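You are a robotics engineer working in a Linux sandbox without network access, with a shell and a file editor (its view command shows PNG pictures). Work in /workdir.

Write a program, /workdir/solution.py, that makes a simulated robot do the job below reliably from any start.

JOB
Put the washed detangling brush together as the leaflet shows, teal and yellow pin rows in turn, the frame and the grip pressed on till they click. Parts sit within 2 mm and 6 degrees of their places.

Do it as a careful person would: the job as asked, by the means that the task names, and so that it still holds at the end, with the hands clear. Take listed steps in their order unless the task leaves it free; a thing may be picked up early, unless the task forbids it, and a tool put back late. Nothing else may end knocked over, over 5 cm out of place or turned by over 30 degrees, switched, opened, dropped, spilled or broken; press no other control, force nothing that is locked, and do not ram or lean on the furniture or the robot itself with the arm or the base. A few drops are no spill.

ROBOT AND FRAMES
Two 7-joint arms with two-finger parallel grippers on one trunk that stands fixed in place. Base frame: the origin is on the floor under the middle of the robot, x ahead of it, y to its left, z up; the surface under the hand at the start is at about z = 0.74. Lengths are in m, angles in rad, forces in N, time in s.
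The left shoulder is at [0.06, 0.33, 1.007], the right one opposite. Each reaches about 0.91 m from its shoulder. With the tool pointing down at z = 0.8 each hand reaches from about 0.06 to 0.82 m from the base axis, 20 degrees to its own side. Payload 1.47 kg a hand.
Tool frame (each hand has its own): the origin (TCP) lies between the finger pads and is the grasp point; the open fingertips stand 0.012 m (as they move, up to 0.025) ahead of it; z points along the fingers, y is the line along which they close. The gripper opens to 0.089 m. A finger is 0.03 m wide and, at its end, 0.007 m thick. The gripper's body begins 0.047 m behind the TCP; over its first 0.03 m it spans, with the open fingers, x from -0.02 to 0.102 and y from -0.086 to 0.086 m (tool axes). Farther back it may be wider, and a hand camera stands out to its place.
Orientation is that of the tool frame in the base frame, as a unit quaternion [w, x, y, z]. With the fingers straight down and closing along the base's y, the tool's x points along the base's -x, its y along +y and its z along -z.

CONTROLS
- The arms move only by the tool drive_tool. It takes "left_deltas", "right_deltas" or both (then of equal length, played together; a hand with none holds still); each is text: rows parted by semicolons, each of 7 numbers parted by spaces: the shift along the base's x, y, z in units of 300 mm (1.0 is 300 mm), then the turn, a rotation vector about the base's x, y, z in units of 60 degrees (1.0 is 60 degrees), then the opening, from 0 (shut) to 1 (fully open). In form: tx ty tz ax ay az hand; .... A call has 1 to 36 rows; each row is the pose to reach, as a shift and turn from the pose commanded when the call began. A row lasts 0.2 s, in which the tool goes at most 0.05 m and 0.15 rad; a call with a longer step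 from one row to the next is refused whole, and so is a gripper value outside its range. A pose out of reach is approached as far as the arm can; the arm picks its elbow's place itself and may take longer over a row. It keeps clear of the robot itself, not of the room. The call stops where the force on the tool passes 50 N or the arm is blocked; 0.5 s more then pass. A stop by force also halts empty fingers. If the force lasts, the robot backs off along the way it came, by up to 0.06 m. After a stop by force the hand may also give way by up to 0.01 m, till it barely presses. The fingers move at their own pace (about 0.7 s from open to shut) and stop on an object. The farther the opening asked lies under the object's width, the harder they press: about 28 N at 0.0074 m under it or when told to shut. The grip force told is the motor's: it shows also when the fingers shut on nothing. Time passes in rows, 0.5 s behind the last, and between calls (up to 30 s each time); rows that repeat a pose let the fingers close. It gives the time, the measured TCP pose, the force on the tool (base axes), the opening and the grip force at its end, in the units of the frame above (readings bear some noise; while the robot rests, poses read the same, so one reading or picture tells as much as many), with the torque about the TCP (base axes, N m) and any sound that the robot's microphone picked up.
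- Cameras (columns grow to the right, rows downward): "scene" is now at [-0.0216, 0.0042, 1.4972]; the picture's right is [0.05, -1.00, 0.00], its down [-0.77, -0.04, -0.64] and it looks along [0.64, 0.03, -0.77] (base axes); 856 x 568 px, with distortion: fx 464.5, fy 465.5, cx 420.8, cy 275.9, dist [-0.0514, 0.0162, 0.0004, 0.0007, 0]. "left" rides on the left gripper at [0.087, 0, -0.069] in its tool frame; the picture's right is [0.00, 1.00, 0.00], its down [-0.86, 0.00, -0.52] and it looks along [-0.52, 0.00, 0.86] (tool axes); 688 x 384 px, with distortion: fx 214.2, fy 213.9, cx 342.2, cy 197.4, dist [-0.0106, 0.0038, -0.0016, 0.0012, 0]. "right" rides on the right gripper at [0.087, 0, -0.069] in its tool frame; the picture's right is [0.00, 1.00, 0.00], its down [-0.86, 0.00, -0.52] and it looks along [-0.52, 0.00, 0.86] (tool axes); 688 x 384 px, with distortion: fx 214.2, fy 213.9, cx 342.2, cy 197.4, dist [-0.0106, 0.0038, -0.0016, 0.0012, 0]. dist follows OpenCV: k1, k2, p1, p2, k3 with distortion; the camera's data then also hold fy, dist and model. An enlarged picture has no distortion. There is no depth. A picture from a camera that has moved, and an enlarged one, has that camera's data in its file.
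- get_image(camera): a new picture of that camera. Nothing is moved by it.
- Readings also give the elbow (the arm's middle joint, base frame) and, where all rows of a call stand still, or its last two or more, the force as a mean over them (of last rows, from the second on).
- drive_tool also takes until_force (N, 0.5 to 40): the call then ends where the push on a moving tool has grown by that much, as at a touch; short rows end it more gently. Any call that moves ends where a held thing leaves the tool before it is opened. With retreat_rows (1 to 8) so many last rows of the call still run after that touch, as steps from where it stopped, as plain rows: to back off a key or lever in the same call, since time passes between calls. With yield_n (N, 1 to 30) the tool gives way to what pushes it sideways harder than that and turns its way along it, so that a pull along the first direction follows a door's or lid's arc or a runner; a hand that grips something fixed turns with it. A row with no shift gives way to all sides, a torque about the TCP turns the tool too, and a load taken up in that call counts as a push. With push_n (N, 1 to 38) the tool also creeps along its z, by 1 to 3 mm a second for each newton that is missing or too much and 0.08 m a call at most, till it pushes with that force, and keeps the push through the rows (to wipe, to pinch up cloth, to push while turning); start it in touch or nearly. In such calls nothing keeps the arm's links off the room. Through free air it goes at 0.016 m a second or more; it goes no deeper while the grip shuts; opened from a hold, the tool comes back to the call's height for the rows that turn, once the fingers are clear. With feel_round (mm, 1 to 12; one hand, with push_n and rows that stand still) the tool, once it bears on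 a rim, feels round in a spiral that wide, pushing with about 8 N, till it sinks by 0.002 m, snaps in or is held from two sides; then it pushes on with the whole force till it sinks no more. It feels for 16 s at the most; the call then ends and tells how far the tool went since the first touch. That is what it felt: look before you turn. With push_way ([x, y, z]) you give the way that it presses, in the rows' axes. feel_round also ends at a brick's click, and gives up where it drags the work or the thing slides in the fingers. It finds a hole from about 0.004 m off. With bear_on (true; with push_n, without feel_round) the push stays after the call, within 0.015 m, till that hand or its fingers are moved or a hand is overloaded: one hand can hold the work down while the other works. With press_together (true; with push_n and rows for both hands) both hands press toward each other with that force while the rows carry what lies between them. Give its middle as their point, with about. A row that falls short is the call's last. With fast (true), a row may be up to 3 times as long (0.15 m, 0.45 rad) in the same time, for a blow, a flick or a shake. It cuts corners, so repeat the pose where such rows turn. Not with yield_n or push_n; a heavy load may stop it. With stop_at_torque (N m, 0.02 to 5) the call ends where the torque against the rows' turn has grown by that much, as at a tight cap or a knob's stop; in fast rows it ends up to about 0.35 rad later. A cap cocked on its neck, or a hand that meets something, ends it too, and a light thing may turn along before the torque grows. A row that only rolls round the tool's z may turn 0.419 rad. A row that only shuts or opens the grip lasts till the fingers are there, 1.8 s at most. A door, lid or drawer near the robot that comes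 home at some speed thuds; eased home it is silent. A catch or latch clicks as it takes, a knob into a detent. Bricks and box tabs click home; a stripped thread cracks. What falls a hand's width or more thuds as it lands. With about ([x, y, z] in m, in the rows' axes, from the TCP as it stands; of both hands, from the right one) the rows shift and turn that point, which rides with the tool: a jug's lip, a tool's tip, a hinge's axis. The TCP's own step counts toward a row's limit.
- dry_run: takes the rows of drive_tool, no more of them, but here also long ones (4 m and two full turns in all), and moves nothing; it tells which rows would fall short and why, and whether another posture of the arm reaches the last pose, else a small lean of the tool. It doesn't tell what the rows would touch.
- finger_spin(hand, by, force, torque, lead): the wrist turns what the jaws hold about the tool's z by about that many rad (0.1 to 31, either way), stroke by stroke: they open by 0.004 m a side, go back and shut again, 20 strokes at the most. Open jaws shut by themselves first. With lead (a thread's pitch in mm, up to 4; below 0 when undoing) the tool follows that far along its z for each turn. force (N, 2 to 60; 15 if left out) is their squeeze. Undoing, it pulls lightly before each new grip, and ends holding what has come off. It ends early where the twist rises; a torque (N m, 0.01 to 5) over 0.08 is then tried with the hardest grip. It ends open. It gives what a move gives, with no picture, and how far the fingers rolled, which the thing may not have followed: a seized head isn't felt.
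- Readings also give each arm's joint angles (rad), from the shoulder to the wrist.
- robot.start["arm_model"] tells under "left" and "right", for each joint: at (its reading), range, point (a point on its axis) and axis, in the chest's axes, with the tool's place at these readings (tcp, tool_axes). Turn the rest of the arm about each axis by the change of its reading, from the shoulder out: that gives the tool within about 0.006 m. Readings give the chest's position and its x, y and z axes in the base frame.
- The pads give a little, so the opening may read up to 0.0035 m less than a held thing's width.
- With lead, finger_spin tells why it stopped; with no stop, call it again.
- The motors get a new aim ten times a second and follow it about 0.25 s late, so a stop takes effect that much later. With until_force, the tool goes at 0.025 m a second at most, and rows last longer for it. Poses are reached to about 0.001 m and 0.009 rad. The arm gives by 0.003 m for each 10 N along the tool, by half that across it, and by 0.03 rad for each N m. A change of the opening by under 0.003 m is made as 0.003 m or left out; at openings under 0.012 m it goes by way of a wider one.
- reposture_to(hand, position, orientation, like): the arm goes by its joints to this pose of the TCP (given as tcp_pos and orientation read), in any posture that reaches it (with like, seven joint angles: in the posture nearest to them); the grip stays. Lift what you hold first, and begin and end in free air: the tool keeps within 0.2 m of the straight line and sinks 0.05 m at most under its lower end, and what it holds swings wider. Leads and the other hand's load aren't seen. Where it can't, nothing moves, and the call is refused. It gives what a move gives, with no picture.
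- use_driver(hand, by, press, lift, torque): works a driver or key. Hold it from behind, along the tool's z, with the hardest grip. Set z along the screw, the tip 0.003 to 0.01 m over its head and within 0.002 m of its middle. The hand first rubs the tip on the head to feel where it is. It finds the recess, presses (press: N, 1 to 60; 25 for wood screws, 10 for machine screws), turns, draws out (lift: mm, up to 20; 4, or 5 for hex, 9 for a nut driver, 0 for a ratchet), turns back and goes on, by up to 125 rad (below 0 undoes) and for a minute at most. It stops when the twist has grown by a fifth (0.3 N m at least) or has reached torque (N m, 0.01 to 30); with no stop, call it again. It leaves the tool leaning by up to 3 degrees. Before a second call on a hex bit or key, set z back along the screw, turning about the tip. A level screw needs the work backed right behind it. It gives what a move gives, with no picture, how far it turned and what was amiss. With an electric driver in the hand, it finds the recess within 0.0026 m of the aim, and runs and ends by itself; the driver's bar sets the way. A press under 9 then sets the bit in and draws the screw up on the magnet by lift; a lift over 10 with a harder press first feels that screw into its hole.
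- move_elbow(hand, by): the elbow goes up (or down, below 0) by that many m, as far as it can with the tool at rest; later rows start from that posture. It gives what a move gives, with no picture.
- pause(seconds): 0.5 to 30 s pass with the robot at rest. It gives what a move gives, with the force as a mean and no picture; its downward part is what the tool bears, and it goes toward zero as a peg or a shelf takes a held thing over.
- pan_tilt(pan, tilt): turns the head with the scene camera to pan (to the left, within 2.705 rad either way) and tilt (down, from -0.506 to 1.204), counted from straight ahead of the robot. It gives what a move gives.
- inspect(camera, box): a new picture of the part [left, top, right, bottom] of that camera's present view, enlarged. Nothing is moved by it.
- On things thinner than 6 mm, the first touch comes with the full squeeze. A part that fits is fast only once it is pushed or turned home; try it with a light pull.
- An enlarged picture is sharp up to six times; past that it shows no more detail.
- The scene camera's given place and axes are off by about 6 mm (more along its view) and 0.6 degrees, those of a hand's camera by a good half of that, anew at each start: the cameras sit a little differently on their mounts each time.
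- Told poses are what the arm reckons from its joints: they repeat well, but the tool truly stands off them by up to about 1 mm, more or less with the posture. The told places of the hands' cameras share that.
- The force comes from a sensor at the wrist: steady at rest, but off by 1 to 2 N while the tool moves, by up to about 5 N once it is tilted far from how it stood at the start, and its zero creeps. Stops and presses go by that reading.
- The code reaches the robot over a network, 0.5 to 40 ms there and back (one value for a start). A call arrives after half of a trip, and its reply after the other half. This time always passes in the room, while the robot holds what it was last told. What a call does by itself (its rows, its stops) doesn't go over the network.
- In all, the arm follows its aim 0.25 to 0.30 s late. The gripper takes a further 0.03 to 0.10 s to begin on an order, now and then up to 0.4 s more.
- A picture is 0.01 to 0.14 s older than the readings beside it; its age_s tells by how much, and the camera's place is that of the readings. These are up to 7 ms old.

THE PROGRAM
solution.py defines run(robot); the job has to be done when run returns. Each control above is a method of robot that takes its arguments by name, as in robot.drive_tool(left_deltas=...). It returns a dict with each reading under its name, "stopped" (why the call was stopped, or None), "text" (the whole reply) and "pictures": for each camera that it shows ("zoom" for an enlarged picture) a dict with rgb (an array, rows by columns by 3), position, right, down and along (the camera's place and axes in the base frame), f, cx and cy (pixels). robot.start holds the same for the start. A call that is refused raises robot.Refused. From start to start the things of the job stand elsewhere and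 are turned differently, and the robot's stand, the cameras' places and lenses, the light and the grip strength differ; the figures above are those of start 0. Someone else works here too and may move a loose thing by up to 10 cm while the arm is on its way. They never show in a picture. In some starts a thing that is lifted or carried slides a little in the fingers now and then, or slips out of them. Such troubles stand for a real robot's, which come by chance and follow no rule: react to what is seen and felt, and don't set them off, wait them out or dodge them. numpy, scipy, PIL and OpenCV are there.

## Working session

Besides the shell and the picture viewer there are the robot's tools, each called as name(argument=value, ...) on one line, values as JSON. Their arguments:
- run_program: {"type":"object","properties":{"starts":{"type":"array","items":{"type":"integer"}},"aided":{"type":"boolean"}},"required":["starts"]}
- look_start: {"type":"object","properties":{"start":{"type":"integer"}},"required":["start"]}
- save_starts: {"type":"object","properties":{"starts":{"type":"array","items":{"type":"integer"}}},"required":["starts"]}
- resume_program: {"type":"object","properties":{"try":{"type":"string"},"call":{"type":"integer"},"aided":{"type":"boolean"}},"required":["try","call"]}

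Start 0 reads:
t: 0.0
left_tcp_pos: [0.4321, 0.1669, 1.0285]
left_orientation: [0.001, 0.001, 1.0, 0.001]
left_force: [0.0, 0.0, 0.0]
left_ft_torque: [0.0, 0.0, 0.0]
left_finger_gap: 0.0887
left_grasp_force: 0.1
left_joint angles: [0.689, -0.251, -0.246, 2.119, -0.066, 1.269, -2.672]
left_elbow: [0.05, 0.3549, 1.3027]
right_tcp_pos: [0.3827, -0.2608, 1.0848]
right_orientation: [0.0, 0.0, 1.0, -0.003]
right_force: [0.0, 0.0, 0.0]
right_ft_torque: [0.0, 0.0, 0.0]
right_finger_gap: 0.0887
right_grasp_force: 0.2
right_joint angles: [1.295, -0.757, -0.71, 2.143, -0.469, 1.62, -2.428]
right_elbow: [0.046, -0.5052, 1.2469]
chest position: [0.0001, 0.0001, 1.0069]
chest axes: [[1.0, 0.0004, 0.0], [-0.0004, 1.0, 0.0], [0.0, 0.0, 1.0]]
head pan, tilt: [0.052, 0.878]
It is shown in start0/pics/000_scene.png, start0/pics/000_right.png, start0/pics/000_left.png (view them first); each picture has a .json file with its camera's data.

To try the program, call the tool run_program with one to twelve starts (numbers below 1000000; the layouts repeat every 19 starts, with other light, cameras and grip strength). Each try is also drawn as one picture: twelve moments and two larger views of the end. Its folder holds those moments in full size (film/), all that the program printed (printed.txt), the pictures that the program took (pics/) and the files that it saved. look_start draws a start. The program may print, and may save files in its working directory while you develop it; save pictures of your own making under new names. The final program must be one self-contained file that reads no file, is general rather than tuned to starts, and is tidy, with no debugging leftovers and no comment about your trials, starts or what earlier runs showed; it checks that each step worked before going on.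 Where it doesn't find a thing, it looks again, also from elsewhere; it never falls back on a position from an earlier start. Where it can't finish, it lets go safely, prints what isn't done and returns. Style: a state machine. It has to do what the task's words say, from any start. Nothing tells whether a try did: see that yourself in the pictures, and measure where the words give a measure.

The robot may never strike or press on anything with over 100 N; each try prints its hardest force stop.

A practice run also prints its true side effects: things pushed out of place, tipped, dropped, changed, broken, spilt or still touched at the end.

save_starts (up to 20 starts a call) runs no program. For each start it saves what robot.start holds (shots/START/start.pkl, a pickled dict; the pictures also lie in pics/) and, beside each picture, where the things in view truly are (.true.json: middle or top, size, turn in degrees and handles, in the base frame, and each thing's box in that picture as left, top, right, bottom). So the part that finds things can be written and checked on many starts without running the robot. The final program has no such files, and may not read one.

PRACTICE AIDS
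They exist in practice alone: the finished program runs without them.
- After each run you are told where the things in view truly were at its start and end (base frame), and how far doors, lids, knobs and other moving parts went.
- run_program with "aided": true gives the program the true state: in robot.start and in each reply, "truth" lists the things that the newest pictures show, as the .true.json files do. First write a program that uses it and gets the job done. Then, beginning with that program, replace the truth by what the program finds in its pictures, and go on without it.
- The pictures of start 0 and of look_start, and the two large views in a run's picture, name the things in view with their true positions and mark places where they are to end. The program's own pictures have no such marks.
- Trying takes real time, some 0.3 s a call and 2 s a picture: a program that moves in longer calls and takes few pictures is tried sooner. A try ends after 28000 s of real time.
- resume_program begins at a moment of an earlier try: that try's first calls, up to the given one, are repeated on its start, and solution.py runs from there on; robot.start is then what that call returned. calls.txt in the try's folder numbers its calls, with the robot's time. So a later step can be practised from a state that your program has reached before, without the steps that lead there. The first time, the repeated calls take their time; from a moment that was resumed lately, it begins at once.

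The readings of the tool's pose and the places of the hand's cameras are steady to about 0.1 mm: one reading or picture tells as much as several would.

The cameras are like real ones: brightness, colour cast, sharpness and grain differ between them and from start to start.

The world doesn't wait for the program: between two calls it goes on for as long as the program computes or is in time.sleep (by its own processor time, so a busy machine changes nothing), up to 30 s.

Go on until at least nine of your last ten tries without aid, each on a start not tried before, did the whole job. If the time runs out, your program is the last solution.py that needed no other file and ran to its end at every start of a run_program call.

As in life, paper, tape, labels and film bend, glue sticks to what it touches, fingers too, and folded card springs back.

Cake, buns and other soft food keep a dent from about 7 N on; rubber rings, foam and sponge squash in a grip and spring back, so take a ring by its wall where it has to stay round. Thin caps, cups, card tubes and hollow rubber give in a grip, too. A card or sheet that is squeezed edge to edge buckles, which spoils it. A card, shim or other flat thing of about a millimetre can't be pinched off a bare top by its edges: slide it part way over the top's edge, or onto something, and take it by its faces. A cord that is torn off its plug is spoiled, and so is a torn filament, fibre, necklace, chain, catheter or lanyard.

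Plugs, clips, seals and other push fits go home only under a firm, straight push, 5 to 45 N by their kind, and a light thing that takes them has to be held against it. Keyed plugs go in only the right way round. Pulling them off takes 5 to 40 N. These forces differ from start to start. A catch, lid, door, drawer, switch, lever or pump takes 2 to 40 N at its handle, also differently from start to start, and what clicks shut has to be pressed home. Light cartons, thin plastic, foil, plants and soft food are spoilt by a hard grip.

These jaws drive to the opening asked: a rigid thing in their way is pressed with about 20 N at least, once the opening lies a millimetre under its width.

```bash
cd /workdir; ls -laR . | head -50; cat start0/pics/*.json; nproc; free -g; python3 -c "import cv2, numpy, scipy; print(cv2.__version__, numpy.__version__, scipy.__version__)"
```

```text
.:
total 16
drwxr-xr-x  4 agent agent 4096 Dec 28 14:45 .
drwxr-xr-x 22 root  root  4096 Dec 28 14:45 ..
drwxr-xr-x  2 agent agent 4096 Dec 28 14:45 pics
drwxr-xr-x  3 agent agent 4096 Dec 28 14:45 start0

./pics:
total 8
drwxr-xr-x 2 agent agent 4096 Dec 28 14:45 .
drwxr-xr-x 4 agent agent 4096 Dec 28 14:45 ..

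./start0:
total 12
drwxr-xr-x 3 agent agent 4096 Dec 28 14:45 .
drwxr-xr-x 4 agent agent 4096 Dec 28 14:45 ..
drwxr-xr-x 2 agent agent 4096 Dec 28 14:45 pics

./start0/pics:
total 1496
drwxr-xr-x 2 agent agent   4096 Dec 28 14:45 .
drwxr-xr-x 3 agent agent   4096 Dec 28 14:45 ..
-rw-r--r-- 1 agent agent    270 Jan  1  1970 000_left.json
-rw-r--r-- 1 agent agent 425680 Jan  1  1970 000_left.png
-rw-r--r-- 1 agent agent    276 Jan  1  1970 000_right.json
-rw-r--r-- 1 agent agent 368159 Jan  1  1970 000_right.png
-rw-r--r-- 1 agent agent    276 Jan  1  1970 000_scene.json
-rw-r--r-- 1 agent agent 713237 Jan  1  1970 000_scene.png
{"position": [0.3454, 0.1665, 1.0984], "right": [0.002, 1.0, 0.003], "down": [0.8548, -0.0033, 0.519], "along": [0.519, 0.0015, -0.8548], "f": 214.2, "cx": 342.2, "cy": 197.4, "fy": 213.9, "dist": [-0.0106, 0.0038, -0.0016, 0.0012, 0], "model": "radial", "age_s": 0.024}{"position": [0.2959, -0.2608, 1.154], "right": [-0.0012, 1.0, -0.0041], "down": [0.8556, 0.0031, 0.5177], "along": [0.5177, -0.0029, -0.8556], "f": 214.2, "cx": 342.2, "cy": 197.4, "fy": 213.9, "dist": [-0.0106, 0.0038, -0.0016, 0.0012, 0], "model": "radial", "age_s": 0.048}{"position": [-0.0216, 0.0042, 1.4972], "right": [0.0525, -0.9986, 0.0], "down": [-0.7686, -0.0404, -0.6384], "along": [0.6375, 0.0335, -0.7697], "f": 464.5, "cx": 420.8, "cy": 275.9, "fy": 465.5, "dist": [-0.0514, 0.0162, 0.0004, 0.0007, 0], "model": "radial", "age_s": 0.02}2
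               total        used        free      shared  buff/cache   available
Mem:               3           0           3           0           0           3
Swap:              0           0           0
4.12.0 2.3.5 1.16.1
```

View /workdir/start0/pics/000_scene.png

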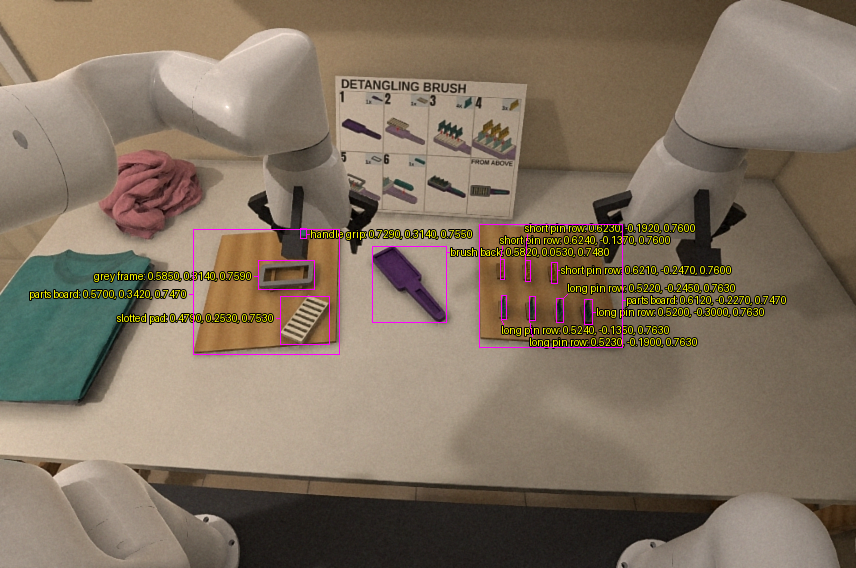

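View /workdir/start0/pics/000_left.png

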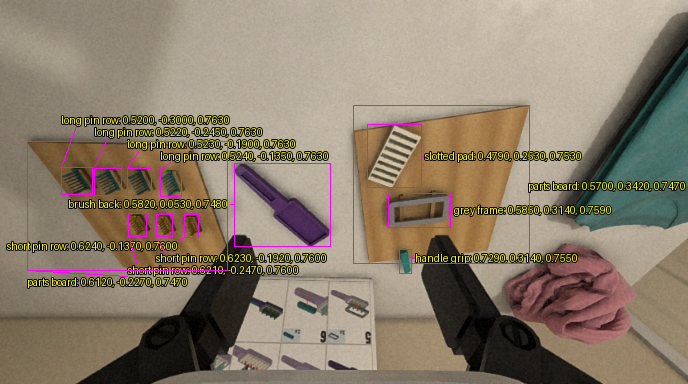

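View /workdir/start0/pics/000_right.png

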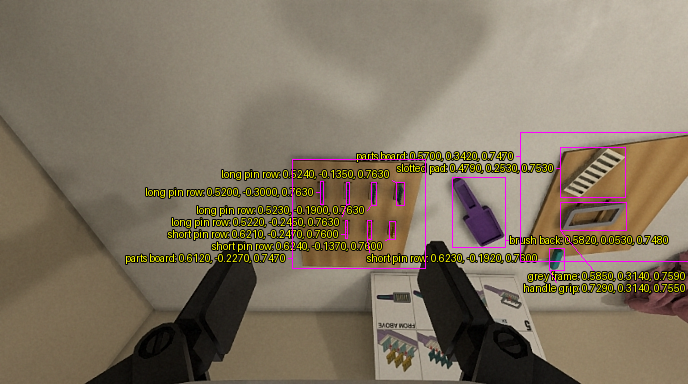

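save_starts(starts=[0,1,2,3,4,5,6,7,8,9,10,11,12,13,14,15,16,17,18])

```text
shots/0: start.pkl, pics/000_scene.true.json, pics/000_right.true.json, pics/000_left.true.json
shots/1: start.pkl, pics/000_scene.true.json, pics/000_right.true.json, pics/000_left.true.json
shots/2: start.pkl, pics/000_scene.true.json, pics/000_right.true.json, pics/000_left.true.json
shots/3: start.pkl, pics/000_scene.true.json, pics/000_right.true.json, pics/000_left.true.json
shots/4: start.pkl, pics/000_scene.true.json, pics/000_right.true.json, pics/000_left.true.json
shots/5: start.pkl, pics/000_scene.true.json, pics/000_right.true.json, pics/000_left.true.json
shots/6: start.pkl, pics/000_scene.true.json, pics/000_right.true.json, pics/000_left.true.json
shots/7: start.pkl, pics/000_scene.true.json, pics/000_right.true.json, pics/000_left.true.json
shots/8: start.pkl, pics/000_scene.true.json, pics/000_right.true.json, pics/000_left.true.json
shots/9: start.pkl, pics/000_scene.true.json, pics/000_right.true.json, pics/000_left.true.json
shots/10: start.pkl, pics/000_scene.true.json, pics/000_right.true.json, pics/000_left.true.json
shots/11: start.pkl, pics/000_scene.true.json, pics/000_right.true.json, pics/000_left.true.json
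shots/12: start.pkl, pics/000_scene.true.json, pics/000_right.true.json, pics/000_left.true.json
shots/13: start.pkl, pics/000_scene.true.json, pics/000_right.true.json, pics/000_left.true.json
shots/14: start.pkl, pics/000_scene.true.json, pics/000_right.true.json, pics/000_left.true.json
shots/15: start.pkl, pics/000_scene.true.json, pics/000_right.true.json, pics/000_left.true.json
shots/16: start.pkl, pics/000_scene.true.json, pics/000_right.true.json, pics/000_left.true.json
shots/17: start.pkl, pics/000_scene.true.json, pics/000_right.true.json, pics/000_left.true.json
shots/18: start.pkl, pics/000_scene.true.json, pics/000_right.true.json, pics/000_left.true.json
```

```bash
cd /workdir; ls shots/0 shots/0/pics; cat shots/0/pics/000_scene.true.json; python3 -c "
import pickle
d=pickle.load(open('shots/0/start.pkl','rb'))
for k,v in d.items():
    if k=='pictures':
        for c,p in v.items(): print(c,{a:(b if a!='rgb' else b.shape) for a,b in p.items()})
    else: print(k,repr(v))
"
```

```text
shots/0:
pics
start.pkl

shots/0/pics:
000_left.json
000_left.png
000_left.true.json
000_right.json
000_right.png
000_right.true.json
000_scene.json
000_scene.png
000_scene.true.json
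{"time_s": 0.0, "things": [{"name": "brush back", "centre": [0.582, 0.053, 0.748], "size": [0.219, 0.06, 0.015], "yaw": -141.0, "tilt": 0, "foot_top_z": [0.74, 0.755], "box": [372, 246, 446, 322]}, {"name": "slotted pad", "centre": [0.479, 0.253, 0.753], "size": [0.098, 0.048, 0.011], "yaw": 159.0, "tilt": 0, "foot_top_z": [0.748, 0.759], "box": [280, 296, 329, 344]}, {"name": "long pin row", "centre": [0.524, -0.135, 0.763], "size": [0.005, 0.042, 0.031], "yaw": -91.0, "tilt": 0, "foot_top_z": [0.748, 0.779], "box": [501, 295, 506, 319]}, {"name": "short pin row", "centre": [0.624, -0.137, 0.76], "size": [0.005, 0.042, 0.024], "yaw": -91.0, "tilt": 0, "foot_top_z": [0.748, 0.772], "box": [500, 259, 504, 279]}, {"name": "long pin row", "centre": [0.523, -0.19, 0.763], "size": [0.005, 0.042, 0.031], "yaw": -91.0, "tilt": 0, "foot_top_z": [0.748, 0.779], "box": [529, 296, 535, 320]}, {"name": "short pin row", "centre": [0.623, -0.192, 0.76], "size": [0.005, 0.042, 0.024], "yaw": -91.0, "tilt": 0, "foot_top_z": [0.748, 0.772], "box": [525, 260, 530, 281]}, {"name": "long pin row", "centre": [0.522, -0.245, 0.763], "size": [0.005, 0.042, 0.031], "yaw": -91.0, "tilt": 0, "foot_top_z": [0.748, 0.779], "box": [556, 298, 563, 322]}, {"name": "short pin row", "centre": [0.621, -0.247, 0.76], "size": [0.005, 0.042, 0.024], "yaw": -91.0, "tilt": 0, "foot_top_z": [0.748, 0.772], "box": [551, 262, 557, 283]}, {"name": "long pin row", "centre": [0.52, -0.3, 0.763], "size": [0.005, 0.042, 0.031], "yaw": -91.0, "tilt": 0, "foot_top_z": [0.748, 0.779], "box": [584, 299, 592, 324]}, {"name": "grey frame", "centre": [0.585, 0.314, 0.759], "size": [0.112, 0.06, 0.009], "yaw": -82.0, "tilt": 0, "foot_top_z": [0.755, 0.764], "box": [258, 260, 314, 289]}, {"name": "handle grip", "centre": [0.729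, 0.314, 0.755], "size": [0.069, 0.013, 0.016], "yaw": -164.0, "tilt": 90, "foot_top_z": [0.748, 0.761], "box": [300, 228, 306, 238]}, {"name": "parts board", "centre": [0.57, 0.342, 0.747], "size": [0.27, 0.31, 0.015], "yaw": -82.0, "tilt": 0, "foot_top_z": [0.74, 0.755], "box": [193, 229, 339, 354]}, {"name": "parts board", "centre": [0.612, -0.227, 0.747], "size": [0.27, 0.31, 0.015], "yaw": -91.0, "tilt": 0, "foot_top_z": [0.74, 0.755], "box": [479, 224, 622, 347]}]}stopped None
text 't: 0.0\nleft_tcp_pos: [0.4321, 0.1669, 1.0285]\nleft_orientation: [0.001, 0.001, 1.0, 0.001]\nleft_force: [0.0, 0.0, 0.0]\nleft_ft_torque: [0.0, 0.0, 0.0]\nleft_finger_gap: 0.0887\nleft_grasp_force: 0.1\nleft_joint angles: [0.689, -0.251, -0.246, 2.119, -0.066, 1.269, -2.672]\nleft_elbow: [0.05, 0.3549, 1.3027]\nright_tcp_pos: [0.3827, -0.2608, 1.0848]\nright_orientation: [0.0, 0.0, 1.0, -0.003]\nright_force: [0.0, 0.0, 0.0]\nright_ft_torque: [0.0, 0.0, 0.0]\nright_finger_gap: 0.0887\nright_grasp_force: 0.2\nright_joint angles: [1.295, -0.757, -0.71, 2.143, -0.469, 1.62, -2.428]\nright_elbow: [0.046, -0.5052, 1.2469]\nchest position: [0.0001, 0.0001, 1.0069]\nchest axes: [[1.0, 0.0004, 0.0], [-0.0004, 1.0, 0.0], [0.0, 0.0, 1.0]]\nhead pan, tilt: [0.052, 0.878]'
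t 0.0
left_tcp_pos [0.4321, 0.1669, 1.0285]
left_orientation [0.001, 0.001, 1.0, 0.001]
left_force [0.0, 0.0, 0.0]
left_ft_torque [0.0, 0.0, 0.0]
left_finger_gap 0.0887
left_grasp_force 0.1
left_joint angles [0.689, -0.251, -0.246, 2.119, -0.066, 1.269, -2.672]
left_elbow [0.05, 0.3549, 1.3027]
right_tcp_pos [0.3827, -0.2608, 1.0848]
right_orientation [0.0, 0.0, 1.0, -0.003]
right_force [0.0, 0.0, 0.0]
right_ft_torque [0.0, 0.0, 0.0]
right_finger_gap 0.0887
right_grasp_force 0.2
right_joint angles [1.295, -0.757, -0.71, 2.143, -0.469, 1.62, -2.428]
right_elbow [0.046, -0.5052, 1.2469]
chest position [0.0001, 0.0001, 1.0069]
chest axes [[1.0, 0.0004, 0.0], [-0.0004, 1.0, 0.0], [0.0, 0.0, 1.0]]
head pan, tilt [0.052, 0.878]
scene {'position': array([-0.0216,  0.0042,  1.4972]), 'right': array([ 0.0525, -0.9986,  0.    ]), 'down': array([-0.7686, -0.0404, -0.6384]), 'along': array([ 0.6375,  0.0335, -0.7697]), 'f': 464.5, 'cx': 420.8, 'cy': 275.9, 'fy': 465.5, 'dist': array([-0.0514,  0.0162,  0.0004,  0.0007,  0.    ]), 'model': 'radial', 'age_s': 0.02, 'rgb': (568, 856, 3)}
right {'position': array([ 0.2959, -0.2608,  1.154 ]), 'right': array([-0.0012,  1.    , -0.0041]), 'down': array([0.8556, 0.0031, 0.5177]), 'along': array([ 0.5177, -0.0029, -0.8556]), 'f': 214.2, 'cx': 342.2, 'cy': 197.4, 'fy': 213.9, 'dist': array([-0.0106,  0.0038, -0.0016,  0.0012,  0.    ]), 'model': 'radial', 'age_s': 0.048, 'rgb': (384, 688, 3)}
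left {'position': array([0.3454, 0.1665, 1.0984]), 'right': array([0.002, 1.   , 0.003]), 'down': array([ 0.8548, -0.0033,  0.519 ]), 'along': array([ 0.519 ,  0.0015, -0.8548]), 'f': 214.2, 'cx': 342.2, 'cy': 197.4, 'fy': 213.9, 'dist': array([-0.0106,  0.0038, -0.0016,  0.0012,  0.    ]), 'model': 'radial', 'age_s': 0.024, 'rgb': (384, 688, 3)}
arm_model {'left': {'at': [0.68993, -0.25203, -0.24609, 2.11831, -0.06685, 1.26833, -2.67262], 'range': [[-3.05433, 3.05433], [-2.02458, 2.05949], [-3.05433, 3.05433], [-0.05236, 3.15905], [-3.05433, 3.05433], [-1.65806, 3.10669], [-3.05433, 3.05433]], 'point': [[0.06, 0.33, 0.0], [0.06, 0.33, 0.0], [0.0036, 0.3765, 0.2837], [0.0498, 0.355, 0.2964], [0.3641, 0.2008, 0.2683], [0.3641, 0.2008, 0.2683], [0.4319, 0.1665, 0.1714]], 'axis': [[0.0, 0.0, -1.0], [0.6365, 0.7713, 0.0], [0.1923, -0.1587, -0.9684], [0.4353, 0.8982, -0.0607], [-0.851, 0.4326, 0.2976], [0.454, 0.891, 0.0031], [-0.0017, -0.0026, 1.0]], 'slides': [False, False, False, False, False, False, False], 'tcp': [0.4322, 0.1669, 0.0216], 'tool_axes': [[-1.0, 0.0023, -0.0017], [0.0023, 1.0, 0.0026], [0.0017, 0.0026, -1.0]]}, 'right': {'at': [1.29573, -0.75817, -0.7107, 2.14239, -0.46932, 1.61932, -2.42775], 'range': [[-3.05433, 3.05433], [-2.02458, 2.05949], [-3.05433, 3.05433], [-0.05236, 3.15905], [-3.05433, 3.05433], [-1.65806, 3.10669], [-3.05433, 3.05433]], 'point': [[0.06, -0.33, 0.0], [0.06, -0.33, 0.0], [0.0053, -0.5239, 0.2128], [0.0461, -0.5054, 0.2401], [0.325, -0.3096, 0.3248], [0.325, -0.3096, 0.3248], [0.3825, -0.2603, 0.2276]], 'axis': [[0.0, 0.0, 1.0], [-0.9624, 0.2716, 0.0], [-0.1867, -0.6617, 0.7261], [-0.6008, 0.6617, 0.4486], [0.7548, 0.6544, 0.0454], [-0.655, 0.7556, -0.0037], [0.0001, -0.0048, -1.0]], 'slides': [False, False, False, False, False, False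, False], 'tcp': [0.3825, -0.261, 0.0778], 'tool_axes': [[-1.0, -0.0004, -0.0001], [-0.0004, 1.0, -0.0048], [0.0001, -0.0048, -1.0]]}}
```

```bash
cd /workdir; cat > lay.py <<'E'
import json,pickle
for s in range(19):
    T={}
    d=pickle.load(open(f'shots/{s}/start.pkl','rb'))
    print('==',s,d['left_tcp_pos'],d['right_tcp_pos'],d['head pan, tilt'],d['chest position'],d['pictures']['scene']['position'])
    best=max((json.load(open(f'shots/{s}/pics/000_{c}.true.json'))['things'] for c in ['scene','left','right']),key=len)
    for t in best: print('   ',t['name'],t['centre'],t['size'],t['yaw'],t['tilt'],t['foot_top_z'])
E
python3 lay.py | head -150
python3 -c "
from PIL import Image
for k in range(4):
  im=Image.new('RGB',(856*2,568*3))
  for i in range(6):
    s=k*6+i
    if s<19: im.paste(Image.open(f'shots/{s}/pics/000_scene.png'),(856*(i%2),568*(i//2)))
  im.save(f'pics/m{k}.png')
"
```

```text
== 0 [0.4321, 0.1669, 1.0285] [0.3827, -0.2608, 1.0848] [0.052, 0.878] [0.0001, 0.0001, 1.0069] [-0.0216  0.0042  1.4972]
    brush back [0.582, 0.053, 0.748] [0.219, 0.06, 0.015] -141.0 0 [0.74, 0.755]
    slotted pad [0.479, 0.253, 0.753] [0.098, 0.048, 0.011] 159.0 0 [0.748, 0.759]
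    long pin row [0.524, -0.135, 0.763] [0.005, 0.042, 0.031] -91.0 0 [0.748, 0.779]
    short pin row [0.624, -0.137, 0.76] [0.005, 0.042, 0.024] -91.0 0 [0.748, 0.772]
    long pin row [0.523, -0.19, 0.763] [0.005, 0.042, 0.031] -91.0 0 [0.748, 0.779]
    short pin row [0.623, -0.192, 0.76] [0.005, 0.042, 0.024] -91.0 0 [0.748, 0.772]
    long pin row [0.522, -0.245, 0.763] [0.005, 0.042, 0.031] -91.0 0 [0.748, 0.779]
    short pin row [0.621, -0.247, 0.76] [0.005, 0.042, 0.024] -91.0 0 [0.748, 0.772]
    long pin row [0.52, -0.3, 0.763] [0.005, 0.042, 0.031] -91.0 0 [0.748, 0.779]
    grey frame [0.585, 0.314, 0.759] [0.112, 0.06, 0.009] -82.0 0 [0.755, 0.764]
    handle grip [0.729, 0.314, 0.755] [0.069, 0.013, 0.016] -164.0 90 [0.748, 0.761]
    parts board [0.57, 0.342, 0.747] [0.27, 0.31, 0.015] -82.0 0 [0.74, 0.755]
    parts board [0.612, -0.227, 0.747] [0.27, 0.31, 0.015] -91.0 0 [0.74, 0.755]
== 1 [0.4326, 0.1649, 1.0424] [0.4233, -0.1871, 1.0042] [0.192, 0.902] [0.0002, 0.0001, 1.0071] [-0.0245  0.0151  1.4952]
    brush back [0.595, 0.172, 0.748] [0.219, 0.06, 0.015] 164.0 0 [0.74, 0.755]
    slotted pad [0.402, 0.268, 0.75] [0.098, 0.048, 0.011] -95.0 9 [0.74, 0.76]
    long pin row [0.494, -0.114, 0.763] [0.005, 0.042, 0.031] -93.0 0 [0.748, 0.779]
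    short pin row [0.594, -0.12, 0.76] [0.005, 0.042, 0.024] -93.0 0 [0.748, 0.772]
    long pin row [0.491, -0.169, 0.763] [0.005, 0.042, 0.031] -93.0 0 [0.748, 0.779]
    short pin row [0.591, -0.175, 0.76] [0.005, 0.042, 0.024] -93.0 0 [0.748, 0.772]
    long pin row [0.488, -0.224, 0.763] [0.005, 0.042, 0.031] -93.0 0 [0.748, 0.779]
    short pin row [0.588, -0.23, 0.76] [0.005, 0.042, 0.024] -93.0 0 [0.748, 0.772]
    long pin row [0.485, -0.279, 0.763] [0.005, 0.042, 0.031] -93.0 0 [0.748, 0.779]
    grey frame [0.586, 0.376, 0.759] [0.112, 0.06, 0.009] -89.0 0 [0.755, 0.764]
    handle grip [0.714, 0.379, 0.755] [0.069, 0.013, 0.016] 31.0 90 [0.748, 0.761]
    parts board [0.579, -0.209, 0.747] [0.27, 0.31, 0.015] -93.0 0 [0.74, 0.755]
    parts board [0.576, 0.406, 0.747] [0.27, 0.31, 0.015] -89.0 0 [0.74, 0.755]
== 2 [0.4309, 0.1691, 1.0625] [0.4366, -0.154, 0.9917] [0.169, 0.798] [-0.0, 0.0001, 1.007] [-0.0183  0.0143  1.5039]
    brush back [0.558, 0.183, 0.748] [0.219, 0.06, 0.015] -159.0 0 [0.74, 0.755]
    slotted pad [0.453, 0.478, 0.753] [0.098, 0.048, 0.011] 178.0 0 [0.748, 0.759]
    long pin row [0.517, -0.043, 0.763] [0.005, 0.042, 0.031] -100.0 0 [0.748, 0.779]
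    short pin row [0.615, -0.06, 0.76] [0.005, 0.042, 0.024] -100.0 0 [0.748, 0.772]
    long pin row [0.507, -0.097, 0.763] [0.005, 0.042, 0.031] -100.0 0 [0.748, 0.779]
    short pin row [0.606, -0.114, 0.76] [0.005, 0.042, 0.024] -100.0 0 [0.748, 0.772]
    long pin row [0.498, -0.151, 0.763] [0.005, 0.042, 0.031] -100.0 0 [0.748, 0.779]
    short pin row [0.597, -0.168, 0.76] [0.005, 0.042, 0.024] -100.0 0 [0.748, 0.772]
    long pin row [0.489, -0.206, 0.763] [0.005, 0.042, 0.031] -100.0 0 [0.748, 0.779]
    grey frame [0.593, 0.403, 0.759] [0.112, 0.06, 0.009] -92.0 0 [0.755, 0.764]
    handle grip [0.732, 0.39, 0.755] [0.069, 0.013, 0.016] 116.0 90 [0.748, 0.761]
    parts board [0.59, -0.147, 0.747] [0.27, 0.31, 0.015] -100.0 0 [0.74, 0.755]
    parts board [0.584, 0.434, 0.747] [0.27, 0.31, 0.015] -92.0 0 [0.74, 0.755]
== 3 [0.4253, 0.1822, 1.057] [0.4193, -0.1953, 1.0794] [0.197, 0.866] [0.0002, 0.0001, 1.0072] [-0.0224  0.016   1.4981]
    brush back [0.646, 0.066, 0.748] [0.219, 0.06, 0.015] -62.0 0 [0.74, 0.755]
    slotted pad [0.512, 0.388, 0.753] [0.098, 0.048, 0.011] 45.0 0 [0.748, 0.759]
    long pin row [0.57, -0.119, 0.763] [0.005, 0.042, 0.031] -88.0 0 [0.748, 0.779]
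    short pin row [0.669, -0.116, 0.76] [0.005, 0.042, 0.024] -88.0 0 [0.748, 0.772]
    long pin row [0.571, -0.174, 0.763] [0.005, 0.042, 0.031] -88.0 0 [0.748, 0.779]
    short pin row [0.671, -0.171, 0.76] [0.005, 0.042, 0.024] -88.0 0 [0.748, 0.772]
    long pin row [0.573, -0.229, 0.763] [0.005, 0.042, 0.031] -88.0 0 [0.748, 0.779]
    short pin row [0.673, -0.226, 0.76] [0.005, 0.042, 0.024] -88.0 0 [0.748, 0.772]
    long pin row [0.575, -0.284, 0.763] [0.005, 0.042, 0.031] -88.0 0 [0.748, 0.779]
    grey frame [0.652, 0.315, 0.759] [0.112, 0.06, 0.009] -88.0 0 [0.755, 0.764]
    handle grip [0.727, 0.347, 0.755] [0.069, 0.013, 0.016] -33.0 90 [0.748, 0.761]
    parts board [0.641, 0.345, 0.747] [0.27, 0.31, 0.015] -88.0 0 [0.74, 0.755]
    parts board [0.662, -0.206, 0.747] [0.27, 0.31, 0.015] -88.0 0 [0.74, 0.755]
== 4 [0.3733, 0.1175, 1.0744] [0.5706, -0.2468, 1.0006] [0.098, 0.909] [-0.0001, 0.0001, 1.0069] [-0.0238  0.0076  1.4947]
    brush back [0.539, 0.06, 0.748] [0.219, 0.06, 0.015] -136.0 0 [0.74, 0.755]
    slotted pad [0.494, 0.428, 0.753] [0.098, 0.048, 0.011] 124.0 0 [0.748, 0.759]
    long pin row [0.503, -0.123, 0.763] [0.005, 0.042, 0.031] -89.0 0 [0.748, 0.779]
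    short pin row [0.603, -0.122, 0.76] [0.005, 0.042, 0.024] -89.0 0 [0.748, 0.772]
    long pin row [0.504, -0.178, 0.763] [0.005, 0.042, 0.031] -89.0 0 [0.748, 0.779]
    short pin row [0.604, -0.177, 0.76] [0.005, 0.042, 0.024] -89.0 0 [0.748, 0.772]
    long pin row [0.504, -0.233, 0.763] [0.005, 0.042, 0.031] -89.0 0 [0.748, 0.779]
    short pin row [0.604, -0.232, 0.76] [0.005, 0.042, 0.024] -89.0 0 [0.748, 0.772]
    long pin row [0.505, -0.288, 0.763] [0.005, 0.042, 0.031] -89.0 0 [0.748, 0.779]
    grey frame [0.575, 0.315, 0.759] [0.112, 0.06, 0.009] -106.0 0 [0.755, 0.764]
    handle grip [0.683, 0.379, 0.755] [0.069, 0.013, 0.016] 138.0 90 [0.748, 0.761]
    parts board [0.594, -0.212, 0.747] [0.27, 0.31, 0.015] -89.0 0 [0.74, 0.755]
    parts board [0.574, 0.347, 0.747] [0.27, 0.31, 0.015] -106.0 0 [0.74, 0.755]
== 5 [0.4618, 0.2654, 1.0389] [0.4193, -0.1953, 1.0405] [0.148, 0.834] [-0.0001, 0.0001, 1.007] [-0.02    0.0122  1.5007]
    brush back [0.641, 0.156, 0.748] [0.219, 0.06, 0.015] -74.0 0 [0.74, 0.755]
    slotted pad [0.557, 0.509, 0.753] [0.098, 0.048, 0.011] -103.0 0 [0.748, 0.759]
    long pin row [0.573, -0.047, 0.763] [0.005, 0.042, 0.031] -88.0 0 [0.748, 0.779]
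    short pin row [0.673, -0.044, 0.76] [0.005, 0.042, 0.024] -88.0 0 [0.748, 0.772]
    long pin row [0.575, -0.102, 0.763] [0.005, 0.042, 0.031] -88.0 0 [0.748, 0.779]
    short pin row [0.675, -0.099, 0.76] [0.005, 0.042, 0.024] -88.0 0 [0.748, 0.772]
    long pin row [0.576, -0.157, 0.763] [0.005, 0.042, 0.031] -88.0 0 [0.748, 0.779]
    short pin row [0.676, -0.154, 0.76] [0.005, 0.042, 0.024] -88.0 0 [0.748, 0.772]
    long pin row [0.578, -0.212, 0.763] [0.005, 0.042, 0.031] -88.0 0 [0.748, 0.779]
    grey frame [0.663, 0.407, 0.759] [0.112, 0.06, 0.009] -95.0 0 [0.755, 0.764]
    handle grip [0.742, 0.437, 0.755] [0.069, 0.013, 0.016] -149.0 90 [0.748, 0.761]
    parts board [0.666, -0.134, 0.747] [0.27, 0.31, 0.015] -88.0 0 [0.74, 0.755]
    parts board [0.656, 0.438, 0.747] [0.27, 0.31, 0.015] -95.0 0 [0.74, 0.755]
== 6 [0.4157, 0.2038, 1.0872] [0.5832, -0.2036, 0.9823] [0.175, 0.808] [0.0001, 0.0002, 1.0069] [-0.019   0.0147  1.503 ]
    brush back [0.642, 0.12, 0.748] [0.219, 0.06, 0.015] -24.0 0 [0.74, 0.755]
    slotted pad [0.514, 0.35, 0.753] [0.098, 0.048, 0.011] 61.0 0 [0.748, 0.759]
    long pin row [0.563, -0.081, 0.763] [0.005, 0.042, 0.031] -94.0 0 [0.748, 0.779]
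    short pin row [0.663, -0.087, 0.76] [0.005, 0.042, 0.024] -94.0 0 [0.748, 0.772]
    long pin row [0.56, -0.136, 0.763] [0.005, 0.042, 0.031] -94.0 0 [0.748, 0.779]
    short pin row [0.66, -0.142, 0.76] [0.005, 0.042, 0.024] -94.0 0 [0.748, 0.772]
    long pin row [0.557, -0.191, 0.763] [0.005, 0.042, 0.031] -94.0 0 [0.748, 0.779]
    short pin row [0.656, -0.197, 0.76] [0.005, 0.042, 0.024] -94.0 0 [0.748, 0.772]
    long pin row [0.553, -0.246, 0.763] [0.005, 0.042, 0.031] -94.0 0 [0.748, 0.779]
    grey frame [0.646, 0.387, 0.759] [0.112, 0.06, 0.009] -76.0 0 [0.755, 0.764]
    handle grip [0.629, 0.285, 0.755] [0.069, 0.013, 0.016] 37.0 90 [0.748, 0.761]
    parts board [0.648, -0.176, 0.747] [0.27, 0.31, 0.015] -94.0 0 [0.74, 0.755]
== 7 [0.4386, 0.1479, 0.9932] [0.4302, -0.1703, 1.0584] [-0.042, 0.965] [-0.0002, 0.0001, 1.0071] [-0.0269 -0.0032  1.4905]
    brush back [0.631, 0.075, 0.748] [0.219, 0.06, 0.015] 51.0 0 [0.74, 0.755]
    slotted pad [0.449, 0.297, 0.752] [0.098, 0.048, 0.011] 23.0 7 [0.74, 0.765]
    long pin row [0.512, -0.103, 0.763] [0.005, 0.042, 0.031] -94.0 0 [0.748, 0.779]
    short pin row [0.612, -0.111, 0.76] [0.005, 0.042, 0.024] -94.0 0 [0.748, 0.772]
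    long pin row [0.508, -0.158, 0.763] [0.005, 0.042, 0.031] -94.0 0 [0.748, 0.779]
    short pin row [0.607, -0.166, 0.76] [0.005, 0.042, 0.024] -94.0 0 [0.748, 0.772]
    long pin row [0.503, -0.213, 0.763] [0.005, 0.042, 0.031] -94.0 0 [0.748, 0.779]
    short pin row [0.603, -0.22, 0.76] [0.005, 0.042, 0.024] -94.0 0 [0.748, 0.772]
    long pin row [0.499, -0.268, 0.763] [0.005, 0.042, 0.031] -94.0 0 [0.748, 0.779]
    grey frame [0.625, 0.319, 0.759] [0.112, 0.06, 0.009] -92.0 0 [0.755, 0.764]
    handle grip [0.738, 0.35, 0.755] [0.069, 0.013, 0.016] 120.0 90 [0.748, 0.761]
    parts board [0.595, -0.2, 0.747] [0.27, 0.31, 0.015] -94.0 0 [0.74, 0.755]
    parts board [0.616, 0.349, 0.747] [0.27, 0.31, 0.015] -92.0 0 [0.74, 0.755]
== 8 [0.552, 0.3134, 1.0118] [0.4357, -0.1568, 0.9946] [0.183, 0.892] [0.0001, -0.0, 1.0071] [-0.0237  0.0144  1.4961]
    brush back [0.564, 0.164, 0.748] [0.219, 0.06, 0.015] -138.0 0 [0.74, 0.755]
    slotted pad [0.477, 0.375, 0.753] [0.098, 0.048, 0.011] -164.0 0 [0.748, 0.759]
    long pin row [0.507, -0.023, 0.763] [0.005, 0.042, 0.031] -90.0 0 [0.748, 0.779]
    short pin row [0.607, -0.024, 0.76] [0.005, 0.042, 0.024] -90.0 0 [0.748, 0.772]
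    long pin row [0.507, -0.078, 0.763] [0.005, 0.042, 0.031] -90.0 0 [0.748, 0.779]
    short pin row [0.607, -0.079, 0.76] [0.005, 0.042, 0.024] -90.0 0 [0.748, 0.772]
    long pin row [0.506, -0.133, 0.763] [0.005, 0.042, 0.031] -90.0 0 [0.748, 0.779]
    short pin row [0.606, -0.134, 0.76] [0.005, 0.042, 0.024] -90.0 0 [0.748, 0.772]
    long pin row [0.506, -0.188, 0.763] [0.005, 0.042, 0.031] -90.0 0 [0.748, 0.779]
    grey frame [0.603, 0.462, 0.759] [0.112, 0.06, 0.009] -82.0 0 [0.755, 0.764]
    handle grip [0.652, 0.524, 0.755] [0.069, 0.013, 0.016] -96.0 90 [0.748, 0.761]
    parts board [0.597, -0.114, 0.747] [0.27, 0.31, 0.015] -90.0 0 [0.74, 0.755]
    parts board [0.589, 0.491, 0.747] [0.27, 0.31, 0.015] -82.0 0 [0.74, 0.755]
    leaflet [0.893, 0.204, 0.873] [0.42, 0.193, 0.265] -89.0 0 [0.74, 1.005]
== 9 [0.4322, 0.2755, 1.0176] [0.4375, -0.1511, 1.066] [0.244, 0.82] [-0.0001, -0.0, 1.0071] [-0.0208  0.0202  1.502 ]
    brush back [0.622, 0.189, 0.748] [0.219, 0.06, 0.015] 161.0 0 [0.74, 0.755]
    slotted pad [0.551, 0.38, 0.753] [0.098, 0.048, 0.011] -114.0 0 [0.748, 0.759]
    long pin row [0.623, 0.005, 0.763] [0.005, 0.042, 0.031] -93.0 0 [0.748, 0.779]
    short pin row [0.723, 0.0, 0.76] [0.005, 0.042, 0.024] -93.0 0 [0.748, 0.772]
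    long pin row [0.621, -0.05, 0.763] [0.005, 0.042, 0.031] -93.0 0 [0.748, 0.779]
    short pin row [0.721, -0.055, 0.76] [0.005, 0.042, 0.024] -93.0 0 [0.748, 0.772]
    long pin row [0.618, -0.105, 0.763] [0.005, 0.042, 0.031] -93.0 0 [0.748, 0.779]
    short pin row [0.718, -0.11, 0.76] [0.005, 0.042, 0.024] -93.0 0 [0.748, 0.772]
    long pin row [0.616, -0.16, 0.763] [0.005, 0.042, 0.031] -93.0 0 [0.748, 0.779]
    grey frame [0.694, 0.469, 0.759] [0.112, 0.06, 0.009] -87.0 0 [0.755, 0.764]
    handle grip [0.793, 0.43, 0.755] [0.069, 0.013, 0.016] 168.0 90 [0.748, 0.761]
    parts board [0.709, -0.09, 0.747] [0.27, 0.31, 0.015] -93.0 0 [0.74, 0.755]
    parts board [0.683, 0.498, 0.747] [0.27, 0.31, 0.015] -87.0 0 [0.74, 0.755]
== 10 [0.4542, 0.3668, 1.0879] [0.4517, -0.0995, 0.99] [0.576, 0.813] [0.0001, 0.0, 1.0069] [-0.0316  0.0457  1.5025]
    brush back [0.693, 0.233, 0.748] [0.219, 0.06, 0.015] 107.0 0 [0.74, 0.755]
    slotted pad [0.506, 0.578, 0.753] [0.098, 0.048, 0.011] -41.0 0 [0.748, 0.759]
    long pin row [0.544, 0.042, 0.763] [0.005, 0.042, 0.031] -100.0 0 [0.748, 0.779]
    short pin row [0.643, 0.024, 0.76] [0.005, 0.042, 0.024] -100.0 0 [0.748, 0.772]
    long pin row [0.535, -0.012, 0.763] [0.005, 0.042, 0.031] -100.0 0 [0.748, 0.779]
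    short pin row [0.633, -0.03, 0.76] [0.005, 0.042, 0.024] -100.0 0 [0.748, 0.772]
    long pin row [0.525, -0.066, 0.763] [0.005, 0.042, 0.031] -100.0 0 [0.748, 0.779]
    short pin row [0.623, -0.084, 0.76] [0.005, 0.042, 0.024] -100.0 0 [0.748, 0.772]
    long pin row [0.515, -0.12, 0.763] [0.005, 0.042, 0.031] -100.0 0 [0.748, 0.779]
```

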